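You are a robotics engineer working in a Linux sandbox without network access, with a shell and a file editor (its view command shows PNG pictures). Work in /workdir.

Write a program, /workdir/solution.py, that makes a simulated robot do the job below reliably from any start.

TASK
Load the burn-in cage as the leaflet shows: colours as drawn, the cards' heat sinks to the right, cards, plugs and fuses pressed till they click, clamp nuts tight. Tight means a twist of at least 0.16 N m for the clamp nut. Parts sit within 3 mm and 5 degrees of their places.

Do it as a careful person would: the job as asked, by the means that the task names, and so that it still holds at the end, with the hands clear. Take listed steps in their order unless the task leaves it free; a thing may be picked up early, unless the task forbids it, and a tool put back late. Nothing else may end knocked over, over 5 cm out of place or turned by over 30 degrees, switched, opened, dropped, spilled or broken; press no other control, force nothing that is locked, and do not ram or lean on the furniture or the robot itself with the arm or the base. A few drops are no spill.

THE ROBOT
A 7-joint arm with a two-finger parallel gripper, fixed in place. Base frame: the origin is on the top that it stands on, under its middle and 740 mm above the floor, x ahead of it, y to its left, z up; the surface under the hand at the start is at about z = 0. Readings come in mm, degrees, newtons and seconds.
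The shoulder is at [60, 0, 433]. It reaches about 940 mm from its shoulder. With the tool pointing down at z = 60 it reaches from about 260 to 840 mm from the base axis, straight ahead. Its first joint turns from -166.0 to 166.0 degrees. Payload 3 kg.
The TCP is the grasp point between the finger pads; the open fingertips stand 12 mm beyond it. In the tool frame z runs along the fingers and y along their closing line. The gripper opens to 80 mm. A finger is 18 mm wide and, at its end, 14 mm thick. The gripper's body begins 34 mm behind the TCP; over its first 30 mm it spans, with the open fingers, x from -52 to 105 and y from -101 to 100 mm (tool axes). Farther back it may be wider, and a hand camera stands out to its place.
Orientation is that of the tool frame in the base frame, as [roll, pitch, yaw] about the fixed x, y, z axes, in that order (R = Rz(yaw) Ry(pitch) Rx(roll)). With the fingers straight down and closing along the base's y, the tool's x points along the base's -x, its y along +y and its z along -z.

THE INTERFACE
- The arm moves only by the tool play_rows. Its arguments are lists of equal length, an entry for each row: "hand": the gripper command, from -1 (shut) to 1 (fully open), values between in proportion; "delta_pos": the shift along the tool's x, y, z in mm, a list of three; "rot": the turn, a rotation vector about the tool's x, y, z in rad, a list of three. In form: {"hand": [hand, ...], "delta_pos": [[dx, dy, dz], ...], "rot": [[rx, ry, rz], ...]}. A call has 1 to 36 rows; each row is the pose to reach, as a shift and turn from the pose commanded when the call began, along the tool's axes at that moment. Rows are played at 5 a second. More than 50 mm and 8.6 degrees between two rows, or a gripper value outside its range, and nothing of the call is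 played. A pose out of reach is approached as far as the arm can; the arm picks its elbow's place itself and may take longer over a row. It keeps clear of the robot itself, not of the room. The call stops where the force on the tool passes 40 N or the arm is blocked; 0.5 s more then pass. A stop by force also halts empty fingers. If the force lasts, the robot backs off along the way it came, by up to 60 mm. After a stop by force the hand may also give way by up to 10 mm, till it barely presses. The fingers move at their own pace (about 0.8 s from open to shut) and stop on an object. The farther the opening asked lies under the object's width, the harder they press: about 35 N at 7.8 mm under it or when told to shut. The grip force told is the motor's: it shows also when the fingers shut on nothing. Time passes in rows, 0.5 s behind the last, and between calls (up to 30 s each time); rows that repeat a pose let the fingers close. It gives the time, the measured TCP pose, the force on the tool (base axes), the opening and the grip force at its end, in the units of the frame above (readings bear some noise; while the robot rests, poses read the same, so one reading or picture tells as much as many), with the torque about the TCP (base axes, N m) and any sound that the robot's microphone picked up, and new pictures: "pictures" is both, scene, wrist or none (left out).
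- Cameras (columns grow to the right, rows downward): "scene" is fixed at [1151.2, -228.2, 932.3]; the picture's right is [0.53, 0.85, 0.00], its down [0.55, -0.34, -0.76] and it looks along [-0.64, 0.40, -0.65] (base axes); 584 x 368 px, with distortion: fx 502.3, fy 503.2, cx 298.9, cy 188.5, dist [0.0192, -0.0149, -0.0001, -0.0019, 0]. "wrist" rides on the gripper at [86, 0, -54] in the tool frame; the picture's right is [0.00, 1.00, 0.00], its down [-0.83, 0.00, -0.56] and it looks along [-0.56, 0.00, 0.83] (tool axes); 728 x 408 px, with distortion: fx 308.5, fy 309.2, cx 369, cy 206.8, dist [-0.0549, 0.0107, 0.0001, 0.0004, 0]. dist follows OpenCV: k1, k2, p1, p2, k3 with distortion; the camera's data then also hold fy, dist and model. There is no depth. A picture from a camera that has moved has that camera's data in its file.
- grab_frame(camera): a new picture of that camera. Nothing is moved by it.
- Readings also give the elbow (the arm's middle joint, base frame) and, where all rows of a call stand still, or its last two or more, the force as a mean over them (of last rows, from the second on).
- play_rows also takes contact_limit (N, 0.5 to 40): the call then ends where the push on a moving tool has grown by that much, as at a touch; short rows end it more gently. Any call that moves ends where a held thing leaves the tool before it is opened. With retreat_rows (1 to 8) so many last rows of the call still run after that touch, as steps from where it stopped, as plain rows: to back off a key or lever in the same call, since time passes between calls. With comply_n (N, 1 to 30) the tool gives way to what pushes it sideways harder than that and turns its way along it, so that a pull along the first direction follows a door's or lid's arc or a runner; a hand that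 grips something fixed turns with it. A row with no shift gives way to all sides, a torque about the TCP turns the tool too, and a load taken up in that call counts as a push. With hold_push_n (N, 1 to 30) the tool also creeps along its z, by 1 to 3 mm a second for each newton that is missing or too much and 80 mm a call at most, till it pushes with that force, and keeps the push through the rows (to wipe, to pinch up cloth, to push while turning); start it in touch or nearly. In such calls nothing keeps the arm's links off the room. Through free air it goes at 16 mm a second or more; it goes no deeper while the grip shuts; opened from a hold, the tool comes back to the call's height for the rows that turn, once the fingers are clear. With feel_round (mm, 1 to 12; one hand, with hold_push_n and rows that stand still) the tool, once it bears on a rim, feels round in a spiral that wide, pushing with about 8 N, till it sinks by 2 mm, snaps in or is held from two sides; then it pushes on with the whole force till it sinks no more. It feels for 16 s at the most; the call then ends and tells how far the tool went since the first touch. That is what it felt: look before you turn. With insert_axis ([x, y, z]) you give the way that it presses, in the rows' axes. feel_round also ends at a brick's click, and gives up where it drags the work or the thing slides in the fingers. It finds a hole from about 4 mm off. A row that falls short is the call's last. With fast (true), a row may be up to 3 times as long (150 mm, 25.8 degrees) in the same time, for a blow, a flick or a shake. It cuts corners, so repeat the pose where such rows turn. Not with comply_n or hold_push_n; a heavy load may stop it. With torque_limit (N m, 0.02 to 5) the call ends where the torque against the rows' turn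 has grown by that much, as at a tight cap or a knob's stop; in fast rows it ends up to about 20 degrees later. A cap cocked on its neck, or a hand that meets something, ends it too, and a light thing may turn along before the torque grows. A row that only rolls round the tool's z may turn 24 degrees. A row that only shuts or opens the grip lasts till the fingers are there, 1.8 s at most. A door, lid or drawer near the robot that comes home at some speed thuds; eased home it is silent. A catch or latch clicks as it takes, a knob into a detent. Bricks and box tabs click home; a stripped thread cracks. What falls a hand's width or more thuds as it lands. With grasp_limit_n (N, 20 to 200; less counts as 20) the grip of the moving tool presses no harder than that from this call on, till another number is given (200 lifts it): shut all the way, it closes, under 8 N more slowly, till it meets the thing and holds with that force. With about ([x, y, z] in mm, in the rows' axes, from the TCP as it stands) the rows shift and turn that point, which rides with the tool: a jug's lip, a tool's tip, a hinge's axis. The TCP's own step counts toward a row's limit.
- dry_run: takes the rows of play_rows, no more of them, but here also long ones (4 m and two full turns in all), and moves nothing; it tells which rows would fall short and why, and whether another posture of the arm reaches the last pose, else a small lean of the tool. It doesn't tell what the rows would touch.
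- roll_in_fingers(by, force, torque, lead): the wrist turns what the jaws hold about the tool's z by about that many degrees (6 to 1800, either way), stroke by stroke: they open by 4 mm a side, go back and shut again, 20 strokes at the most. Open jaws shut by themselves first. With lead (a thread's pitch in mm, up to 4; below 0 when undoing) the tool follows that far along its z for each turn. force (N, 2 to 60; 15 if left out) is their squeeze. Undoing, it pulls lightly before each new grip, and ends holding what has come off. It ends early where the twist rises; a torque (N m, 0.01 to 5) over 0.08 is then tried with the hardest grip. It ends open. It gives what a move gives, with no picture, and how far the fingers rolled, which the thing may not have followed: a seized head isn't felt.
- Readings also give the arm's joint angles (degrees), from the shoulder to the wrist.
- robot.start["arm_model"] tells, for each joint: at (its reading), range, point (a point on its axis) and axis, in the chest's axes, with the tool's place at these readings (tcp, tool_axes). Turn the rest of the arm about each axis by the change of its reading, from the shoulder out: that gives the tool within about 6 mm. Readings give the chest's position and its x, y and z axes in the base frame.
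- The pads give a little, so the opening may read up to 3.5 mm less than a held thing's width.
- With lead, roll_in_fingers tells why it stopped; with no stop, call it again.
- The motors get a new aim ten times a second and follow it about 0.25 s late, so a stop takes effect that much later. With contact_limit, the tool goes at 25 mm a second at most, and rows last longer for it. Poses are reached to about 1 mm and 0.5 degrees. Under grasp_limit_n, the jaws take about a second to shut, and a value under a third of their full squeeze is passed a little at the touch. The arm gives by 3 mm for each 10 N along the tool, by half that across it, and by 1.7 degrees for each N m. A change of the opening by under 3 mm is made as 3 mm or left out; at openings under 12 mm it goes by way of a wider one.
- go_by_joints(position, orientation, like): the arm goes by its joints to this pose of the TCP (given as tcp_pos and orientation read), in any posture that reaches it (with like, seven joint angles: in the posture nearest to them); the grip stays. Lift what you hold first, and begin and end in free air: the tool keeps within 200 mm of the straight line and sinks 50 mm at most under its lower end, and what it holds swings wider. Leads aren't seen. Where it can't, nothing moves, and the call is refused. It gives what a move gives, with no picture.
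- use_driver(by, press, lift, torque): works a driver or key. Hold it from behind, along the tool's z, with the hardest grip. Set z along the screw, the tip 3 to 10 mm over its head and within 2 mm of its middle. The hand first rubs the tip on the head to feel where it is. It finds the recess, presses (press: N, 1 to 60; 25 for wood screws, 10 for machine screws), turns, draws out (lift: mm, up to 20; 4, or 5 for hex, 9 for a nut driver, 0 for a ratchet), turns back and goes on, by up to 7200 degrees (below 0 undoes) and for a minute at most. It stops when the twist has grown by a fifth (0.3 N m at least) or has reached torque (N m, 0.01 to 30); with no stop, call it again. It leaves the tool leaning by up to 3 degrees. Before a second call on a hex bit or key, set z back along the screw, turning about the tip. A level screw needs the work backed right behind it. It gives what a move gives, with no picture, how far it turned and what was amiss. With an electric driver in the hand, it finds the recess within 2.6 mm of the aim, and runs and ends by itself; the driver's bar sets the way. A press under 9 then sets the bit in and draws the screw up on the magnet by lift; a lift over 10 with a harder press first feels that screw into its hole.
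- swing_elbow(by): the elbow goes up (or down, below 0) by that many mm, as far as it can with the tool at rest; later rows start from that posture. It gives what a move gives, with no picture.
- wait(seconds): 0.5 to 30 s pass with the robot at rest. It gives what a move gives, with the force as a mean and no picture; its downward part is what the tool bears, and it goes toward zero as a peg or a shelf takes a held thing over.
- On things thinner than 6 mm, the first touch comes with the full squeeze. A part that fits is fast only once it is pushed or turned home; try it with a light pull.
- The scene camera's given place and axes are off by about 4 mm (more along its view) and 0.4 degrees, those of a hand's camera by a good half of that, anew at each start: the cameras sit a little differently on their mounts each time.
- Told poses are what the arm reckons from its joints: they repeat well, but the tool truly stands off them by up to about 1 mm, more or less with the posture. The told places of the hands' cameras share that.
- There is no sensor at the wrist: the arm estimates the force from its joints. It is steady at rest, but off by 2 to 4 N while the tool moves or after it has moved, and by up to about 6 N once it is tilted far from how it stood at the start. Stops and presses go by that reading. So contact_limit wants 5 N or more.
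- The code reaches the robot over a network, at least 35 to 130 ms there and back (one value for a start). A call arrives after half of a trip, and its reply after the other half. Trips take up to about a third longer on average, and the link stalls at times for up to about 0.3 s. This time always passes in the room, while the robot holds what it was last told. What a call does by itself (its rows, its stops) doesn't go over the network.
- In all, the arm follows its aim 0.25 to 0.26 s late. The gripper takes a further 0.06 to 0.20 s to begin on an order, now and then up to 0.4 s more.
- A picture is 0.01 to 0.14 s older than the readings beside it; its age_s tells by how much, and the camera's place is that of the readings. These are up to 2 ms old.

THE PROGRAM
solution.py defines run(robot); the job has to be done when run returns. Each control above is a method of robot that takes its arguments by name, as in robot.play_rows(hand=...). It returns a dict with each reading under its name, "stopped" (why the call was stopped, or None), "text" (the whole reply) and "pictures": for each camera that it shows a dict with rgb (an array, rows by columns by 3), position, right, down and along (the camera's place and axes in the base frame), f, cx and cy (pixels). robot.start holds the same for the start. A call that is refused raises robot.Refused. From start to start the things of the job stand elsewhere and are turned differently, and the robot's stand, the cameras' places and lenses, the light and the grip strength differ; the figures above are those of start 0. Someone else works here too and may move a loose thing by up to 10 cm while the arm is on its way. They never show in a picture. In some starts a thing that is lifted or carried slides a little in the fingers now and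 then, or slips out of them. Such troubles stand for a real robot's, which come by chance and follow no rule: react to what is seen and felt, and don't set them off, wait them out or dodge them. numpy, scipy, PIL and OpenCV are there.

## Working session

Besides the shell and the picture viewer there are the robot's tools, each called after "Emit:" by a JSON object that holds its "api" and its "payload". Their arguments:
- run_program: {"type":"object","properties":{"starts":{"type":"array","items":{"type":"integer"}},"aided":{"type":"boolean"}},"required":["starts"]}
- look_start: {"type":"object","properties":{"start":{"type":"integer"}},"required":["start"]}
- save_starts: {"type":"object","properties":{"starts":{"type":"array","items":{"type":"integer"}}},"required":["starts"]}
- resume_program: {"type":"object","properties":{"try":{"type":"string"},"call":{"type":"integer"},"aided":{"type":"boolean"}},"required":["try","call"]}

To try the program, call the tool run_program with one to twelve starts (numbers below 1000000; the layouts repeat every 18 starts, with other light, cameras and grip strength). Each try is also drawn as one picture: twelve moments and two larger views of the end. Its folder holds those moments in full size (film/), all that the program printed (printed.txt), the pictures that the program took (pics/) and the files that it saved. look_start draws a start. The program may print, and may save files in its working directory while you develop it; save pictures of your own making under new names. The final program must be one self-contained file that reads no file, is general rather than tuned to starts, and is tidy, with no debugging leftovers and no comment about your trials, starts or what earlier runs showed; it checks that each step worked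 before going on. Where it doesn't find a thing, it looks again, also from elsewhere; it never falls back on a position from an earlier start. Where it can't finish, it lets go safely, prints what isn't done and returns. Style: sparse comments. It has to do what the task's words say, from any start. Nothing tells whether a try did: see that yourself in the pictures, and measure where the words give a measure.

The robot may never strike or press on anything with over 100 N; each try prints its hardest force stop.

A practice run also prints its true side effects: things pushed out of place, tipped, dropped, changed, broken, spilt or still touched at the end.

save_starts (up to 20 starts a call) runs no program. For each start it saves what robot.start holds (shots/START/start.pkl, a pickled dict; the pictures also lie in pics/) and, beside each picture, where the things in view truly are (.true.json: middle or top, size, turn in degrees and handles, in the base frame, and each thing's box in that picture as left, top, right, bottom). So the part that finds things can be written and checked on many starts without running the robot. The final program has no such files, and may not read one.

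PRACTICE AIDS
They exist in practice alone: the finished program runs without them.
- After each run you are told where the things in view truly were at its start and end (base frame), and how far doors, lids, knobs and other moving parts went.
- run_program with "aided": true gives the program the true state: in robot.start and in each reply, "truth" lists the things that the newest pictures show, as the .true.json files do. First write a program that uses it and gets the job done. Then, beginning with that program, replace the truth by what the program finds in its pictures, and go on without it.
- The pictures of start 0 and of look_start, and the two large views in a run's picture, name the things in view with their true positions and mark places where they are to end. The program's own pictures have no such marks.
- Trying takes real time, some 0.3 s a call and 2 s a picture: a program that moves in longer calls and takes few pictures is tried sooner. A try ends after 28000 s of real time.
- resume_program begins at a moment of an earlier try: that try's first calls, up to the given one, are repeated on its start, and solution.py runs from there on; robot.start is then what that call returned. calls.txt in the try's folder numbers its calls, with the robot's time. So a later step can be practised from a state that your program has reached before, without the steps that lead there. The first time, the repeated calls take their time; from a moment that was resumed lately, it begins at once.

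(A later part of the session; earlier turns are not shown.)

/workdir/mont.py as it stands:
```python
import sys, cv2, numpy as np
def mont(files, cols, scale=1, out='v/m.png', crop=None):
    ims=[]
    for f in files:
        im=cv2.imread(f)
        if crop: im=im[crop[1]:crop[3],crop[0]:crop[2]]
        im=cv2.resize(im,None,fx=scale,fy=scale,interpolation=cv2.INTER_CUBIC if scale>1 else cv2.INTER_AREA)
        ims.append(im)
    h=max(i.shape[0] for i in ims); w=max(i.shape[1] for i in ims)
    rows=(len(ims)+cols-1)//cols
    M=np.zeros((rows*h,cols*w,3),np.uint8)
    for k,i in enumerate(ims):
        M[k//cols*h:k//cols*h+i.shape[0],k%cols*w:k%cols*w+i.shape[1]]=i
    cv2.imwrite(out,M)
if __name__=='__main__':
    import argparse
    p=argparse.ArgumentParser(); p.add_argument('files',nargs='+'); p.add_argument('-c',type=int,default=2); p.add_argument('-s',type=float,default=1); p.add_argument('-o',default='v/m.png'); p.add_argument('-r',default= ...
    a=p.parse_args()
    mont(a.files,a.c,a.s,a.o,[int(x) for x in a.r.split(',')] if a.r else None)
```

```bash
cd /workdir; python3 mont.py runs/002_start2/pics/000_scene.png runs/002_start2/pics/000_wrist.png -c 1 -s 2 -o v/a.png; python3 mont.py shots/{0,1,2,3,4,5,6,7}/pics/000_wrist.png -c 2 -o v/b.png; python3 -c "
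import json
for s in range(18):
    a=json.load(open(f'shots/{s}/pics/000_wrist.json')); b=json.load(open(f'shots/{s}/pics/000_scene.json'))
    print(s,a['f'],a['fy'],a['cx'],a['cy'],a['dist'],a['down'],'|',b['f'],b['dist'])
"
```

```text
0 308.5 309.2 369.0 206.8 [-0.0549, 0.0107, 0.0001, 0.0004, 0] [0.8277, -0.0, 0.5611] | 502.3 [0.0192, -0.0149, -0.0001, -0.0019, 0]
1 308.5 309.2 369.0 206.8 [-0.0549, 0.0107, 0.0001, 0.0004, 0] [0.8261, -0.0022, 0.5636] | 502.3 [0.0192, -0.0149, -0.0001, -0.0019, 0]
2 308.5 309.2 369.0 206.8 [-0.0549, 0.0107, 0.0001, 0.0004, 0] [0.8265, -0.0002, 0.5629] | 502.3 [0.0192, -0.0149, -0.0001, -0.0019, 0]
3 308.5 309.2 369.0 206.8 [-0.0549, 0.0107, 0.0001, 0.0004, 0] [0.8267, -0.0051, 0.5628] | 419.7 [0.0192, -0.0149, -0.0001, -0.0019, 0]
4 308.5 309.2 369.0 206.8 [-0.0549, 0.0107, 0.0001, 0.0004, 0] [0.827, 0.0001, 0.5622] | 420.7 [0.0192, -0.0149, -0.0001, -0.0019, 0]
5 308.5 309.2 369.0 206.8 [-0.0549, 0.0107, 0.0001, 0.0004, 0] [0.8259, 0.0013, 0.5638] | 363.2 [0.0192, -0.0149, -0.0001, -0.0019, 0]
6 308.5 309.2 369.0 206.8 [-0.0549, 0.0107, 0.0001, 0.0004, 0] [0.8273, -0.0004, 0.5617] | 502.3 [0.0192, -0.0149, -0.0001, -0.0019, 0]
7 308.5 309.2 369.0 206.8 [-0.0549, 0.0107, 0.0001, 0.0004, 0] [0.8272, 0.0017, 0.562] | 385.8 [0.0192, -0.0149, -0.0001, -0.0019, 0]
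8 308.5 309.2 369.0 206.8 [-0.0549, 0.0107, 0.0001, 0.0004, 0] [0.8288, 0.0011, 0.5595] | 377.7 [0.0192, -0.0149, -0.0001, -0.0019, 0]
9 308.5 309.2 369.0 206.8 [-0.0549, 0.0107, 0.0001, 0.0004, 0] [0.826, -0.0001, 0.5638] | 445.1 [0.0192, -0.0149, -0.0001, -0.0019, 0]
10 308.5 309.2 369.0 206.8 [-0.0549, 0.0107, 0.0001, 0.0004, 0] [0.826, -0.0005, 0.5637] | 465.7 [0.0192, -0.0149, -0.0001, -0.0019, 0]
11 308.5 309.2 369.0 206.8 [-0.0549, 0.0107, 0.0001, 0.0004, 0] [0.8269, -0.0021, 0.5624] | 412.4 [0.0192, -0.0149, -0.0001, -0.0019, 0]
12 308.5 309.2 369.0 206.8 [-0.0549, 0.0107, 0.0001, 0.0004, 0] [0.828, -0.0016, 0.5607] | 502.3 [0.0192, -0.0149, -0.0001, -0.0019, 0]
13 308.5 309.2 369.0 206.8 [-0.0549, 0.0107, 0.0001, 0.0004, 0] [0.8277, -0.0011, 0.5613] | 383.1 [0.0192, -0.0149, -0.0001, -0.0019, 0]
14 308.5 309.2 369.0 206.8 [-0.0549, 0.0107, 0.0001, 0.0004, 0] [0.8269, 0.0008, 0.5623] | 502.3 [0.0192, -0.0149, -0.0001, -0.0019, 0]
15 308.5 309.2 369.0 206.8 [-0.0549, 0.0107, 0.0001, 0.0004, 0] [0.8268, -0.0013, 0.5626] | 502.3 [0.0192, -0.0149, -0.0001, -0.0019, 0]
16 308.5 309.2 369.0 206.8 [-0.0549, 0.0107, 0.0001, 0.0004, 0] [0.8269, -0.0004, 0.5625] | 502.3 [0.0192, -0.0149, -0.0001, -0.0019, 0]
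17 308.5 309.2 369.0 206.8 [-0.0549, 0.0107, 0.0001, 0.0004, 0] [0.8263, -0.0022, 0.5632] | 477.7 [0.0192, -0.0149, -0.0001, -0.0019, 0]
```

View /workdir/v/a.png

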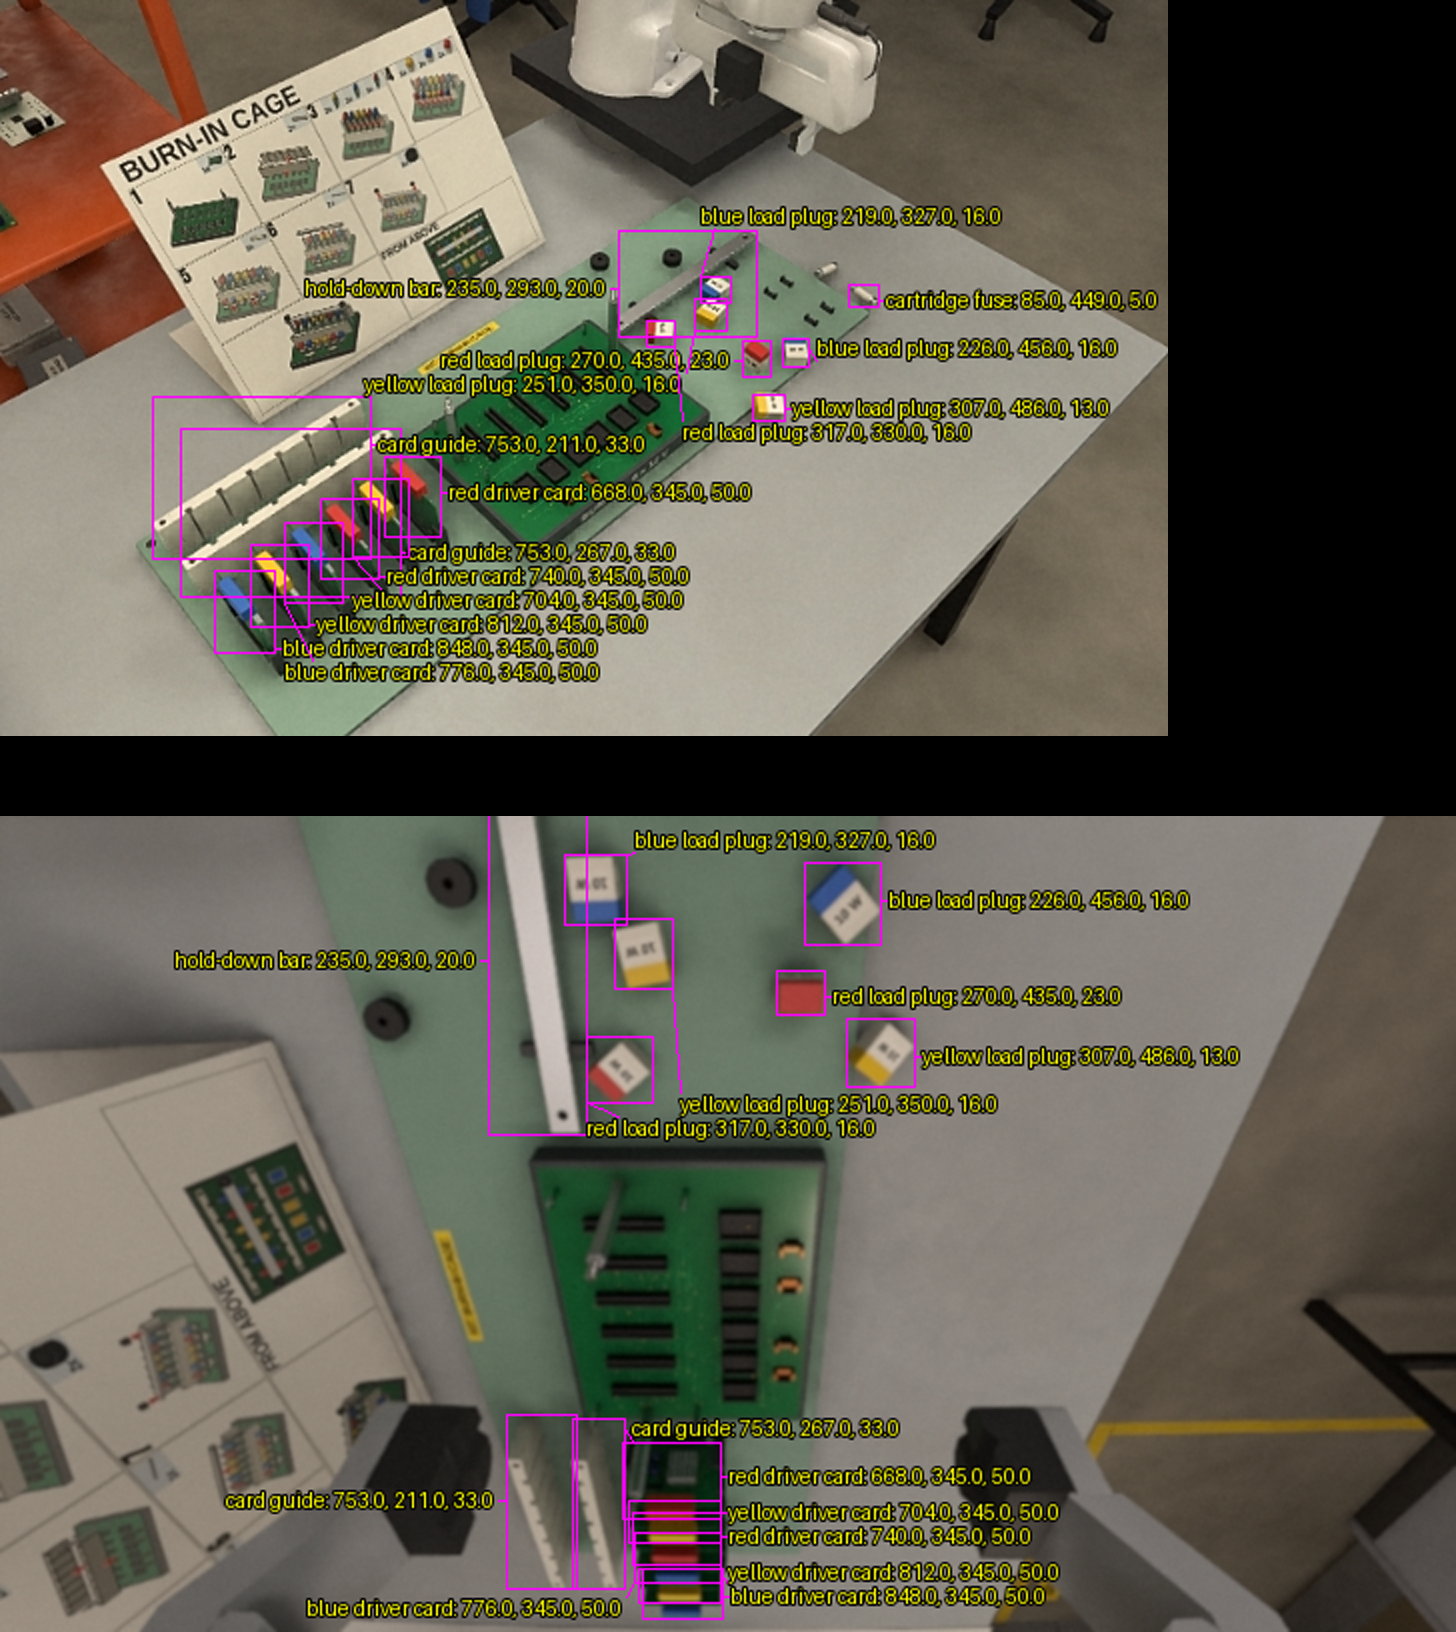

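```bash
cd /workdir; cat > lib0.py <<'E'
import numpy as np, cv2, pickle, json
from scipy.spatial.transform import Rotation as Rot
def R_of(o): return Rot.from_euler('xyz',o,degrees=True).as_matrix()
def o_of(R): return Rot.from_matrix(R).as_euler('xyz',degrees=True)
def Rz(d): return Rot.from_euler('z',d,degrees=True).as_matrix()
def Rx(d): return Rot.from_euler('x',d,degrees=True).as_matrix()
def Ry(d): return Rot.from_euler('y',d,degrees=True).as_matrix()
DOWN=np.diag([-1.,1,-1])
class Arm:
    def __init__(s,robot):
        s.r=robot; s.last=robot.start; s.hand=1.0
        s.p=np.array(s.last['tcp_pos']); s.R=R_of(s.last['orientation']); s.log=[]
    def sync(s):
        s.p=np.array(s.last['tcp_pos']); s.R=R_of(s.last['orientation'])
    def rows(s,poses,hands=None,**kw):
        d=[list(map(float,s.R.T@(p-s.p))) for p,R in poses]
        r=[list(map(float,Rot.from_matrix(s.R.T@R).as_rotvec())) for p,R in poses]
        h=hands or [s.hand]*len(poses)
        s.last=s.r.play_rows(hand=h,delta_pos=d,rot=r,**kw)
        s.hand=h[-1]
        s.p,s.R=np.array(poses[-1][0],float),poses[-1][1]
        if s.last['stopped']:
            print('STOP',s.last['stopped']); s.sync()
        return s.last
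    def go(s,p,R=None,step=40,astep=8,hold=1,**kw):
        p=np.array(p,float); R=s.R if R is None else R
        rv=Rot.from_matrix(s.R.T@R).as_rotvec()
        n=int(max(1,np.ceil(np.linalg.norm(p-s.p)/step),np.ceil(np.degrees(np.linalg.norm(rv))/astep)))
        P=[(s.p+(p-s.p)*k/n,s.R@Rot.from_rotvec(rv*k/n).as_matrix()) for k in range(1,n+1)]
        P+=[P[-1]]*hold
        while P:
            r=s.rows(P[:36],**kw); P=P[36:]
            if r['stopped']: break
        return r
    def grip(s,w,**kw):
        return s.rows([(s.p,s.R)],hands=[float(np.clip(w/40-1,-1,1))],**kw)
    def shot(s,name=None,cam='wrist'):
        r=s.r.grab_frame(camera=cam)
        pic=r['pictures'][cam]
        rec=dict(pic=pic,name=name,tcp=s.last['tcp_pos'],ori=s.last['orientation'],q=s.last['joint angles'],truth=r.get('truth'),opening=s.last['opening'])
        s.log.append(rec)
        return pic
    def save(s):
        pickle.dump(s.log,open('log.pkl','wb'))
    def err(s):
        return np.round(np.array(s.last['tcp_pos'])-s.p,2), np.round(np.degrees(Rot.from_matrix(R_of(s.last['orientation'])@s.R.T).as_rotvec()),2)
CAM=np.array([86.,0,-54]); CAL=np.array([-.562,0,.827])
def view(target,dist,yaw,tilt=0):
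    "tool pose whose camera looks at target; tilt 0: tool vertical, tilt 34: camera vertical"
    R=Rz(yaw)@Ry(tilt)@DOWN
    return np.array(target,float)-R@CAL*dist-R@CAM,R
E
cat > e1.py <<'E'
def run(robot):
    a=Arm(robot)
    print(robot.start.get('truth'))
    V=[((330,570,130),330,90,-20),((250,570,130),200,90,-20),((420,570,130),200,90,-20),((420,540,70),170,90,-5),((250,540,70),170,90,-5),
       ((260,320,30),260,90,34),((260,320,30),260,0,34),((200,320,30),190,0,0),((310,320,30),190,0,0),((260,260,30),170,90,0),((260,340,30),190,90,0),
       ((520,280,10),300,0,34),((480,240,10),170,0,0),((600,220,10),170,0,0),((500,400,10),170,0,0),((0,350,40),260,90,34),((40,400,40),190,90,0),((60,305,60),180,150,0)]
    for v in V:
        p,R=view(*v)
        z=max(a.p[2],p[2],260)
        a.go([a.p[0],a.p[1],z],hold=0); a.go([p[0],p[1],z],R,hold=0); r=a.go(p,R)
        print(v,p.round(),a.err(),r['joint angles'],r['time'])
        a.shot()
    print(r['text'])
    print(r.keys())
    a.save()
E
cat lib0.py e1.py > solution.py
```

```text
(no output)
```

Emit:
{"api": "run_program", "payload": {"starts": [0], "aided": true}}

```text
start 0: the program ran to its end; ended at 85 s after 72 calls; force stops 0; side effects: none; picture: runs/003_start0/film.png
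truly, at the start (base frame, mm): card guide middle [-3.0, 383.0, 33.0], turned 0.0 degrees; card guide middle [-3.0, 439.0, 33.0], turned -180.0 degrees; hold-down bar middle [515.0, 357.0, 20.0], turned 0.0 degrees; red driver card middle [10.0, 305.0, 50.0], turned 0.0 degrees; red load plug middle [480.0, 215.0, 23.0], turned 0.0 degrees; blue driver card middle [-98.0, 305.0, 50.0], turned 0.0 degrees; blue load plug middle [530.0, 277.0, 23.0], turned 0.0 degrees; yellow driver card middle [46.0, 305.0, 50.0], turned 0.0 degrees; yellow load plug middle [436.0, 236.0, 16.0], turned 0.0 degrees; yellow driver card middle [-62.0, 305.0, 50.0], turned 0.0 degrees; yellow load plug middle [480.0, 277.0, 23.0], turned 0.0 degrees; red driver card middle [82.0, 305.0, 50.0], turned 0.0 degrees; red load plug middle [416.0, 282.0, 16.0], turned 19.0 degrees; blue driver card middle [-26.0, 305.0, 50.0], turned 0.0 degrees; blue load plug middle [495.0, 158.0, 8.0], turned -44.0 degrees; cartridge fuse middle [617.0, 158.0, 5.0], turned 50.0 degrees
truly, at the end (base frame, mm): card guide middle [-3.0, 383.0, 33.0], turned 0.0 degrees; card guide middle [-3.0, 439.0, 33.0], turned -180.0 degrees; hold-down bar middle [515.0, 357.0, 20.0], turned 0.0 degrees; red driver card middle [10.0, 305.0, 50.0], turned 0.0 degrees; red load plug middle [480.0, 215.0, 23.0], turned 0.0 degrees; blue driver card middle [-98.0, 305.0, 50.0], turned 0.0 degrees; blue load plug middle [530.0, 277.0, 23.0], turned 0.0 degrees; yellow driver card middle [46.0, 305.0, 50.0], turned 0.0 degrees; yellow load plug middle [436.0, 236.0, 16.0], turned 0.0 degrees; yellow driver card middle [-62.0, 305.0, 50.0], turned 0.0 degrees; yellow load plug middle [480.0, 277.0, 23.0], turned 0.0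 degrees; red driver card middle [82.0, 305.0, 50.0], turned 0.0 degrees; red load plug middle [416.0, 282.0, 16.0], turned 19.0 degrees; blue driver card middle [-26.0, 305.0, 50.0], turned 0.0 degrees; blue load plug middle [495.0, 158.0, 8.0], turned -44.0 degrees; cartridge fuse middle [617.0, 158.0, 5.0], turned 50.0 degrees
 61.3, -21.8] 22.9
((260, 320, 30), 260, 0, 34) [300. 320. 197.] (array([-0.6 , -0.5 ,  0.09]), array([ 0.17,  0.1 , -0.11])) [85.9, 19.2, -40.7, 137.4, 40.7, 62.6, 13.6] 28.0
((200, 320, 30), 190, 0, 0) [179. 320. 133.] (array([-0.22, -0.1 , -0.03]), array([-0. , -0.1,  0. ])) [82.2, 14.2, -6.1, 162.9, 25.3, 3.2, 51.1] 32.2
((310, 320, 30), 190, 0, 0) [289. 320. 133.] (array([-0.02, -0.2 ,  0.27]), array([ 0., -0., -0.])) [82.7, 19.5, -20.1, 152.9, 37.3, 11.0, 26.8] 36.5
((260, 260, 30), 170, 90, 0) [260. 250. 117.] (array([0.3 , 0.14, 0.41]), array([-0. , -0.1, -0.1])) [57.0, 17.5, 3.7, 164.1, 36.9, -2.0, -66.3] 43.5
((260, 340, 30), 190, 90, 0) [260. 319. 133.] (array([-0.2 ,  0.18,  0.07]), array([ 0.1, -0.1, -0.1])) [77.0, 17.1, -12.3, 156.7, 28.6, 7.4, -53.1] 49.1
((520, 280, 10), 300, 0, 34) [560. 280. 217.] (array([-0.26, -0.2 , -0.21]), array([-0. , -0.1, -0.1])) [55.2, 45.7, -38.2, 92.0, 36.2, 87.8, 4.6] 54.6
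((480, 240, 10), 170, 0, 0) [470. 240.  97.] (array([-0.66, -0.6 , -0.59]), array([ 0. ,  0.3, -0. ])) [66.0, 36.1, -27.8, 134.2, 51.7, 20.7, -6.9] 58.9
((600, 220, 10), 170, 0, 0) [590. 220.  97.] (array([-0.56, -0.2 ,  0.01]), array([ 0.1,  0.1, -0. ])) [58.1, 46.8, -33.0, 115.2, 48.1, 32.4, -9.1] 63.6
((500, 400, 10), 170, 0, 0) [490. 400.  97.] (array([-0.16, -0.5 , -0.09]), array([0. , 0.1, 0. ])) [75.8, 47.3, -31.1, 112.7, 44.8, 32.7, 13.6] 68.7
((0, 350, 40), 260, 90, 34) [  0. 390. 207.] (array([-0.7 ,  0.2 , -0.11]), array([-0.  , -0.08, -0.14])) [122.1, 17.8, -24.8, 132.4, 11.9, 66.0, -1.9] 76.0
((40, 400, 40), 190, 90, 0) [ 40. 379. 143.] (array([-0.4 , -0.12,  0.37]), array([-0.2,  0. , -0.2])) [115.4, 15.2, -16.2, 156.8, 25.8, 9.7, -15.6] 79.9
((60, 305, 60), 180, 150, 0) [ 73. 297. 155.] (array([ 0.27, -0.22,  0.64]), array([-0.,  0., -0.])) [129.8, 6.5, -31.0, 170.3, 38.8, 5.3, -89.7] 85.2
time: 85.2
tcp_pos: [73.4, 297.2, 155.5]
orientation: [180.0, 0.0, -30.0]
contact_force: [1.3, 1.7, 0.2]
torque: [-0.13, 0.12, -0.05]
opening: 80.1
grip_force: 0.1
joint angles: [129.8, 6.5, -31.0, 170.3, 38.8, 5.3, -89.7]
elbow: [25.0, 109.2, 738.9]
joints allow a turn about the tool's z of: [230.0, -180.0]
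chest position: [-0.1, 0.1, 432.9]
chest axes: [[1.0, 0.0, 0.0], [0.0, 1.0, 0.0], [0.0, 0.0, 1.0]]
dict_keys(['stopped', 'text', 'time', 'tcp_pos', 'orientation', 'contact_force', 'torque', 'opening', 'grip_force', 'joint angles', 'elbow', "joints allow a turn about the tool's z of", 'chest position', 'chest axes', 'truth', 'pictures'])
```

```bash
cd /workdir; ls runs/003_start0 runs/003_start0/pics; cat runs/003_start0/printed.txt | head -12 | cut -c1-600; head -20 runs/003_start0/calls.txt; ls
```

```text
runs/003_start0:
calls.txt
film
film.png
log.pkl
pics
printed.txt
solution.py

runs/003_start0/pics:
000_scene.json
000_scene.png
000_wrist.json
000_wrist.png
005_wrist.json
005_wrist.png
009_wrist.json
009_wrist.png
014_wrist.json
014_wrist.png
018_wrist.json
018_wrist.png
023_wrist.json
023_wrist.png
028_wrist.json
028_wrist.png
033_wrist.json
033_wrist.png
038_wrist.json
038_wrist.png
042_wrist.json
042_wrist.png
048_wrist.json
048_wrist.png
053_wrist.json
053_wrist.png
058_wrist.json
058_wrist.png
062_wrist.json
062_wrist.png
067_wrist.json
067_wrist.png
072_wrist.json
072_wrist.png
077_wrist.json
077_wrist.png
082_wrist.json
082_wrist.png
087_wrist.json
087_wrist.png
[{'name': 'card guide', 'centre': [-3.0, 383.0, 33.0], 'size': [224.0, 12.0, 50.0], 'yaw': 0.0, 'tilt': 0, 'foot_top_z': [8.0, 58.0]}, {'name': 'card guide', 'centre': [-3.0, 439.0, 33.0], 'size': [224.0, 12.0, 50.0], 'yaw': -180.0, 'tilt': 0, 'foot_top_z': [8.0, 58.0]}, {'name': 'hold-down bar', 'centre': [515.0, 357.0, 20.0], 'size': [240.0, 18.0, 8.0], 'yaw': 0.0, 'tilt': 0, 'foot_top_z': [16.0, 24.0]}, {'name': 'red driver card', 'centre': [10.0, 305.0, 50.0], 'size': [15.0, 80.0, 80.0], 'yaw': 0.0, 'tilt': 1, 'foot_top_z': [10.0, 90.0]}, {'name': 'red load plug', 'centre': [480.0, 215.0, 
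((330, 570, 130), 330, 90, -20) [330. 402. 302.] (array([-0.5 , -0.37, -0.19]), array([0.3, 0. , 0. ])) [76.5, -3.4, -19.9, 149.1, 30.9, 19.6, -61.4] 5.1
((250, 570, 130), 200, 90, -20) [250. 507. 226.] (array([-0.5 , -0.29,  0.15]), array([ 0.1, -0. , -0.1])) [80.2, 16.3, -6.3, 137.6, 46.4, 9.7, -60.2] 8.5
((420, 570, 130), 200, 90, -20) [420. 507. 226.] (array([ 0.1 , -0.39, -0.55]), array([ 0.1, -0. , -0.1])) [66.6, 26.1, -11.4, 120.2, 44.3, 22.9, -72.3] 11.8
((420, 540, 70), 170, 90, -5) [420. 523. 155.] (array([ 0.5 , -0.25,  0.07]), array([-0.1 ,  0.2 , -0.18])) [73.9, 39.3, -18.9, 109.1, 28.1, 32.0, -54.1] 14.9
((250, 540, 70), 170, 90, -5) [250. 523. 155.] (array([ 0.  , -0.25, -0.63]), array([-0.1 ,  0.2 , -0.18])) [87.3, 29.5, -15.1, 127.1, 25.0, 21.3, -38.6] 19.0
((260, 320, 30), 260, 90, 34) [260. 360. 197.] (array([-0.4 ,  0.  , -0.51]), array([-0.2 , -0.08,  0.06])) [95.9, 21.2, -29.3, 131.6, -3.9, 61.3, -21.8] 22.9
((260, 320, 30), 260, 0, 34) [300. 320. 197.] (array([-0.6 , -0.5 ,  0.09]), array([ 0.17,  0.1 , -0.11])) [85.9, 19.2, -40.7, 137.4, 40.7, 62.6, 13.6] 28.0
((200, 320, 30), 190, 0, 0) [179. 320. 133.] (array([-0.22, -0.1 , -0.03]), array([-0. , -0.1,  0. ])) [82.2, 14.2, -6.1, 162.9, 25.3, 3.2, 51.1] 32.2
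((310, 320, 30), 190, 0, 0) [289. 320. 133.] (array([-0.02, -0.2 ,  0.27]), array([ 0., -0., -0.])) [82.7, 19.5, -20.1, 152.9, 37.3, 11.0, 26.8] 36.5
((260, 260, 30), 170, 90, 0) [260. 250. 117.] (array([0.3 , 0.14, 0.41]), array([-0. , -0.1, -0.1])) [57.0, 17.5, 3.7, 164.1, 36.9, -2.0, -66.3] 43.5
((260, 340, 30), 190, 90, 0) [260. 319. 133.] (array([-0.2 ,  0.18,  0.07]), array([ 0.1, -0.1, -0.1])) [77.0, 17.1, -12.3, 156.7, 28.6, 7.4, -53.1] 49.1
1 1.2 s play_rows
2 4.2 s play_rows
3 5.1 s play_rows
4 5.2 s grab_frame
5 5.9 s play_rows
6 7.4 s play_rows
7 8.5 s play_rows
8 8.6 s grab_frame
9 9.3 s play_rows
10 10.8 s play_rows
11 11.8 s play_rows
12 11.8 s grab_frame
13 12.6 s play_rows
14 13.5 s play_rows
15 14.9 s play_rows
16 14.9 s grab_frame
17 16.1 s play_rows
18 17.7 s play_rows
19 19.0 s play_rows
20 19.1 s grab_frame
e1.py
lib0.py
mont.py
pics
runs
shots
solution.py
start0
v
```

```bash
cd /workdir; P=runs/003_start0/pics; python3 mont.py $P/009_wrist.png $P/014_wrist.png -c 1 -s 2 -o v/a.png; python3 mont.py $P/018_wrist.png $P/023_wrist.png -c 1 -s 2 -o v/b.png; python3 mont.py $P/028_wrist.png $P/038_wrist.png -c 1 -s 2 -o v/c.png
```

```text
(no output)
```

View /workdir/v/a.png

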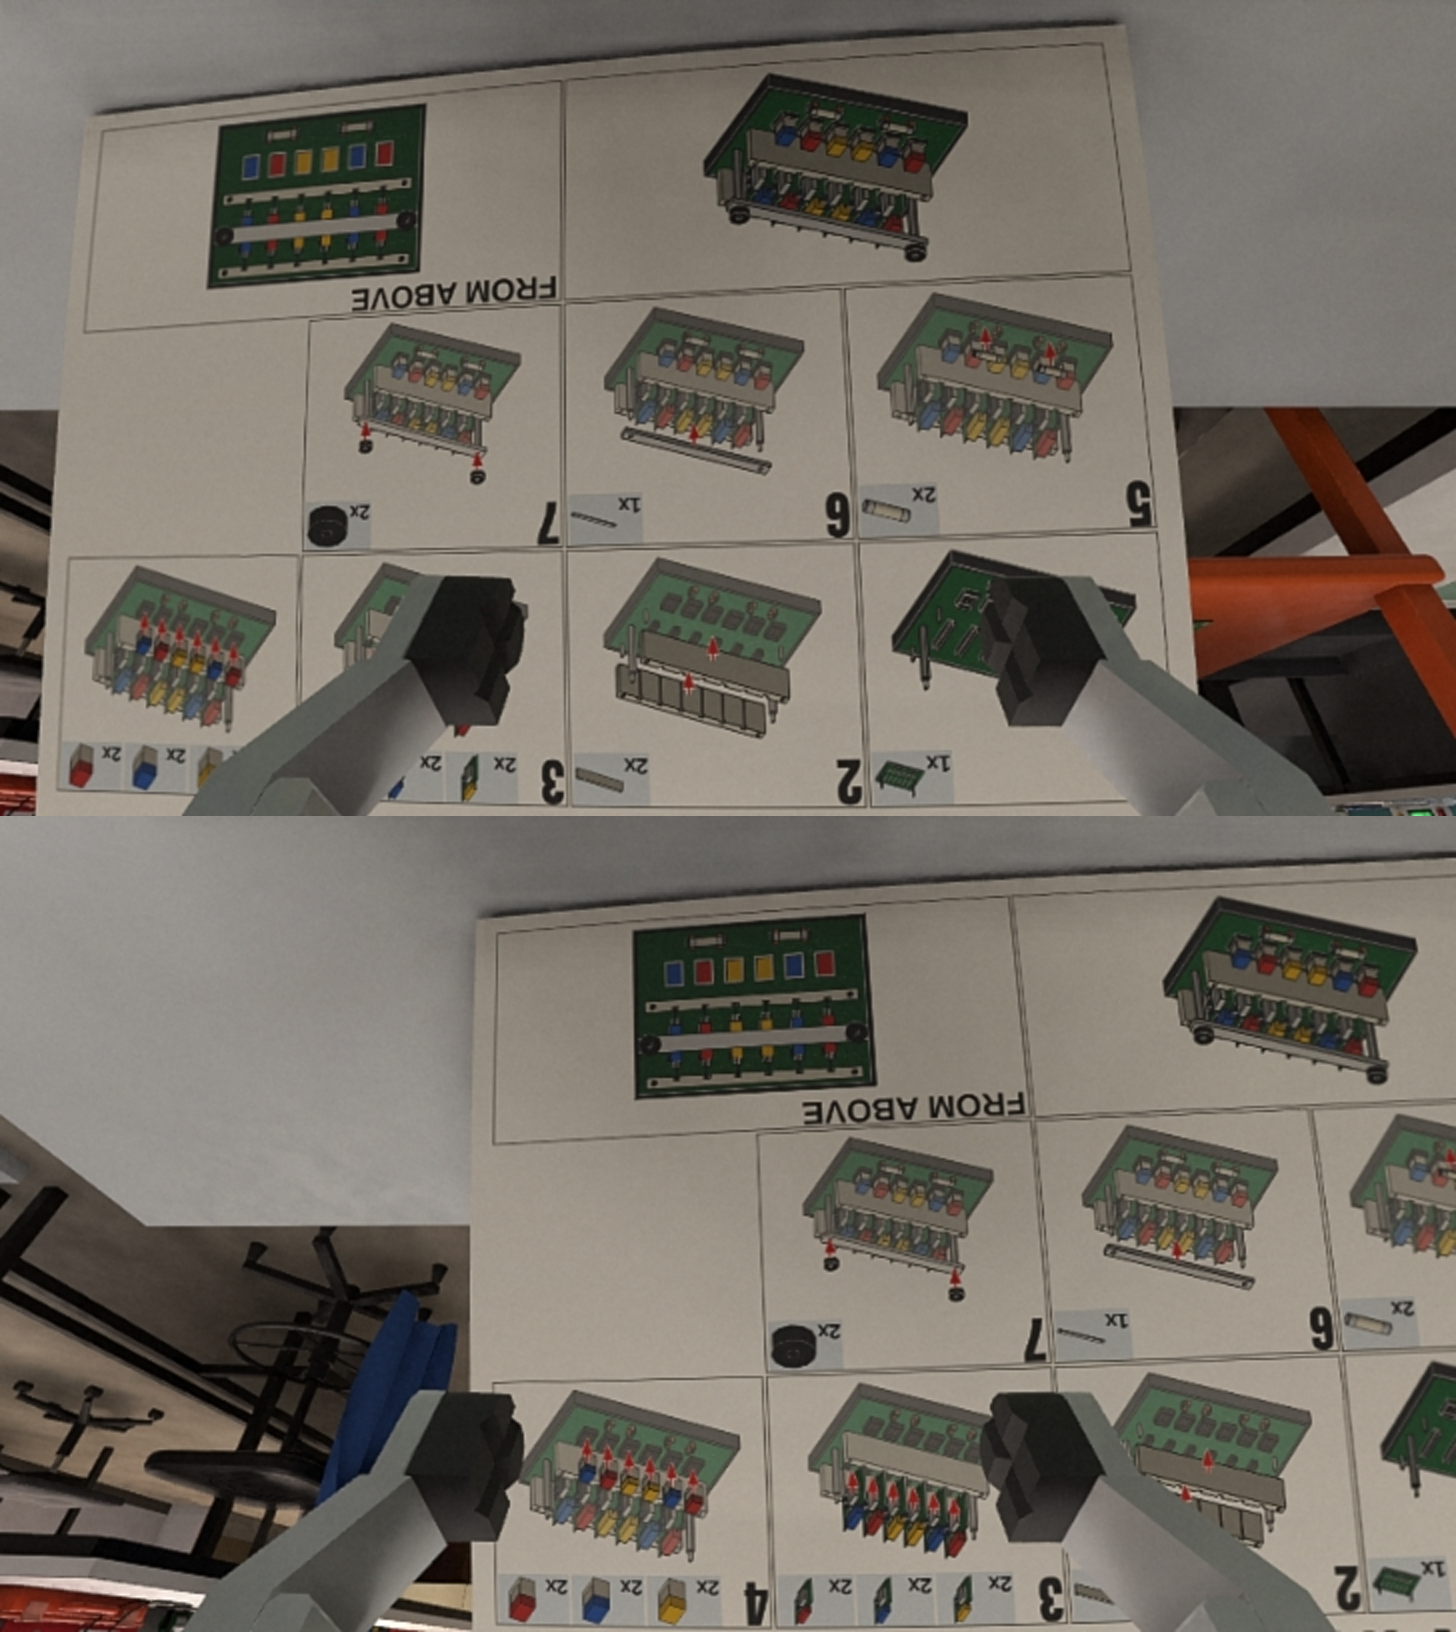

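View /workdir/v/b.png

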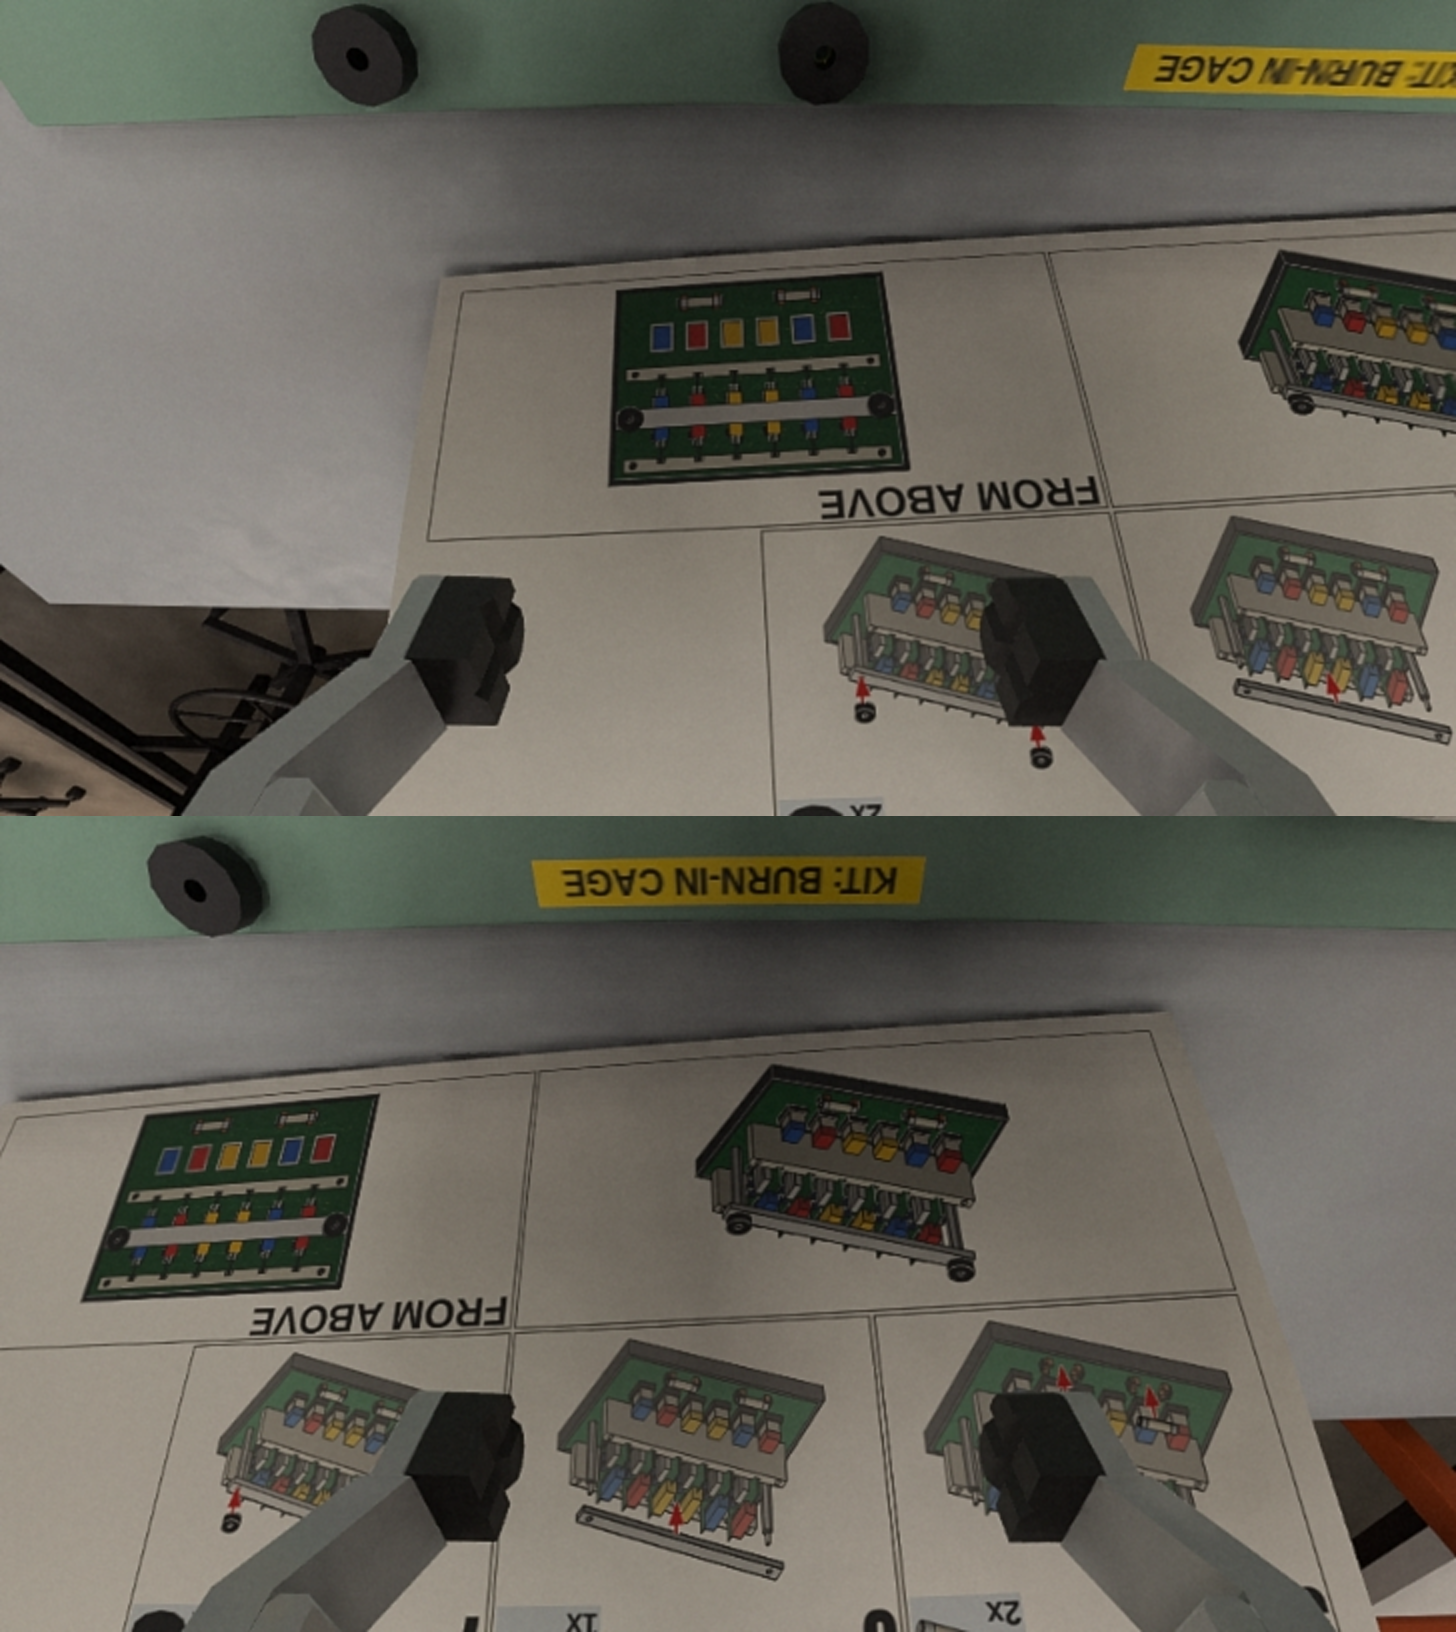

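View /workdir/v/c.png

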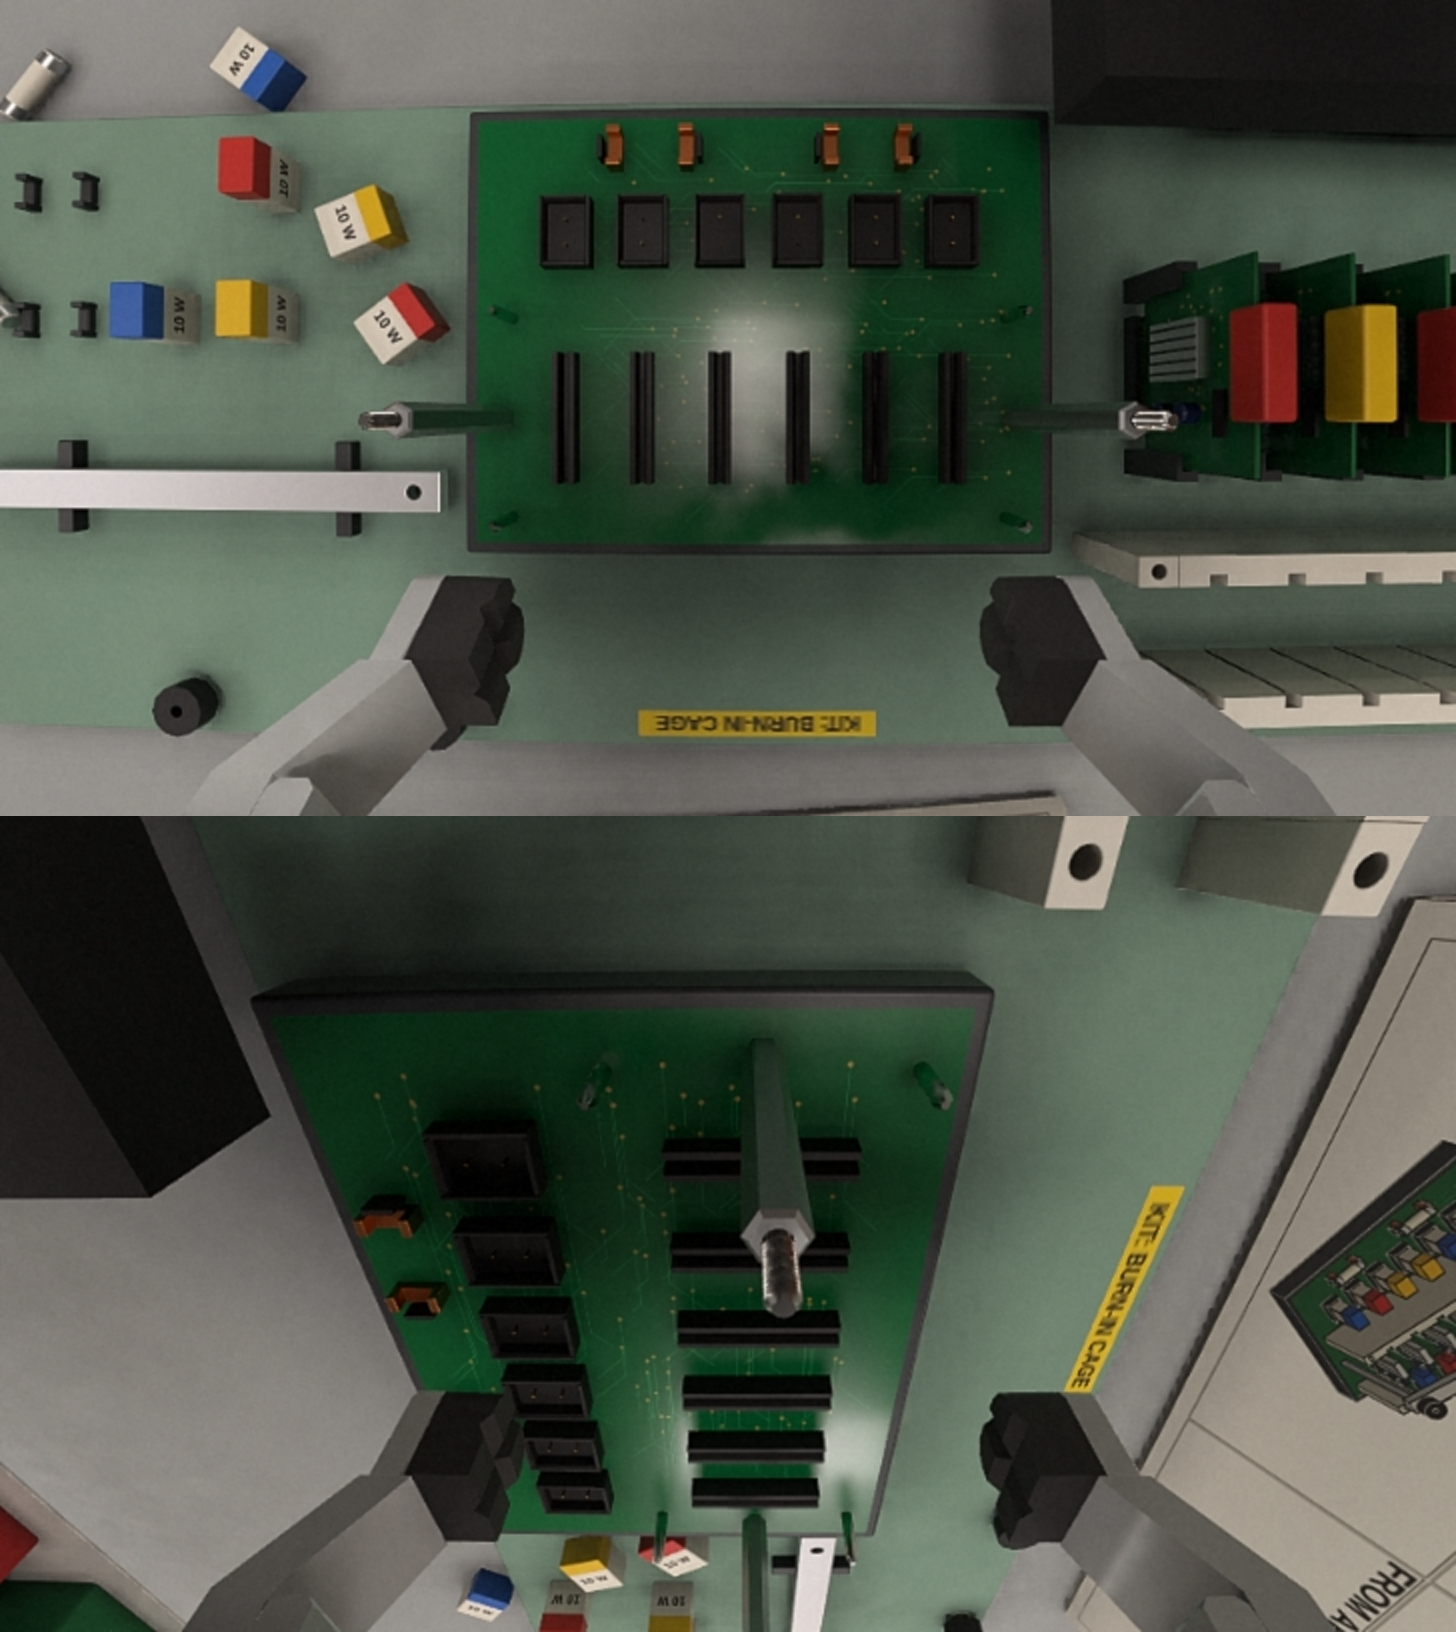

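```bash
cd /workdir; P=runs/003_start0/pics; python3 mont.py $P/048_wrist.png $P/062_wrist.png -c 1 -s 2 -o v/a.png; python3 mont.py $P/067_wrist.png $P/072_wrist.png -c 1 -s 2 -o v/b.png; python3 mont.py $P/077_wrist.png $P/087_wrist.png -c 1 -s 2 -o v/c.png
```

```text
(no output)
```

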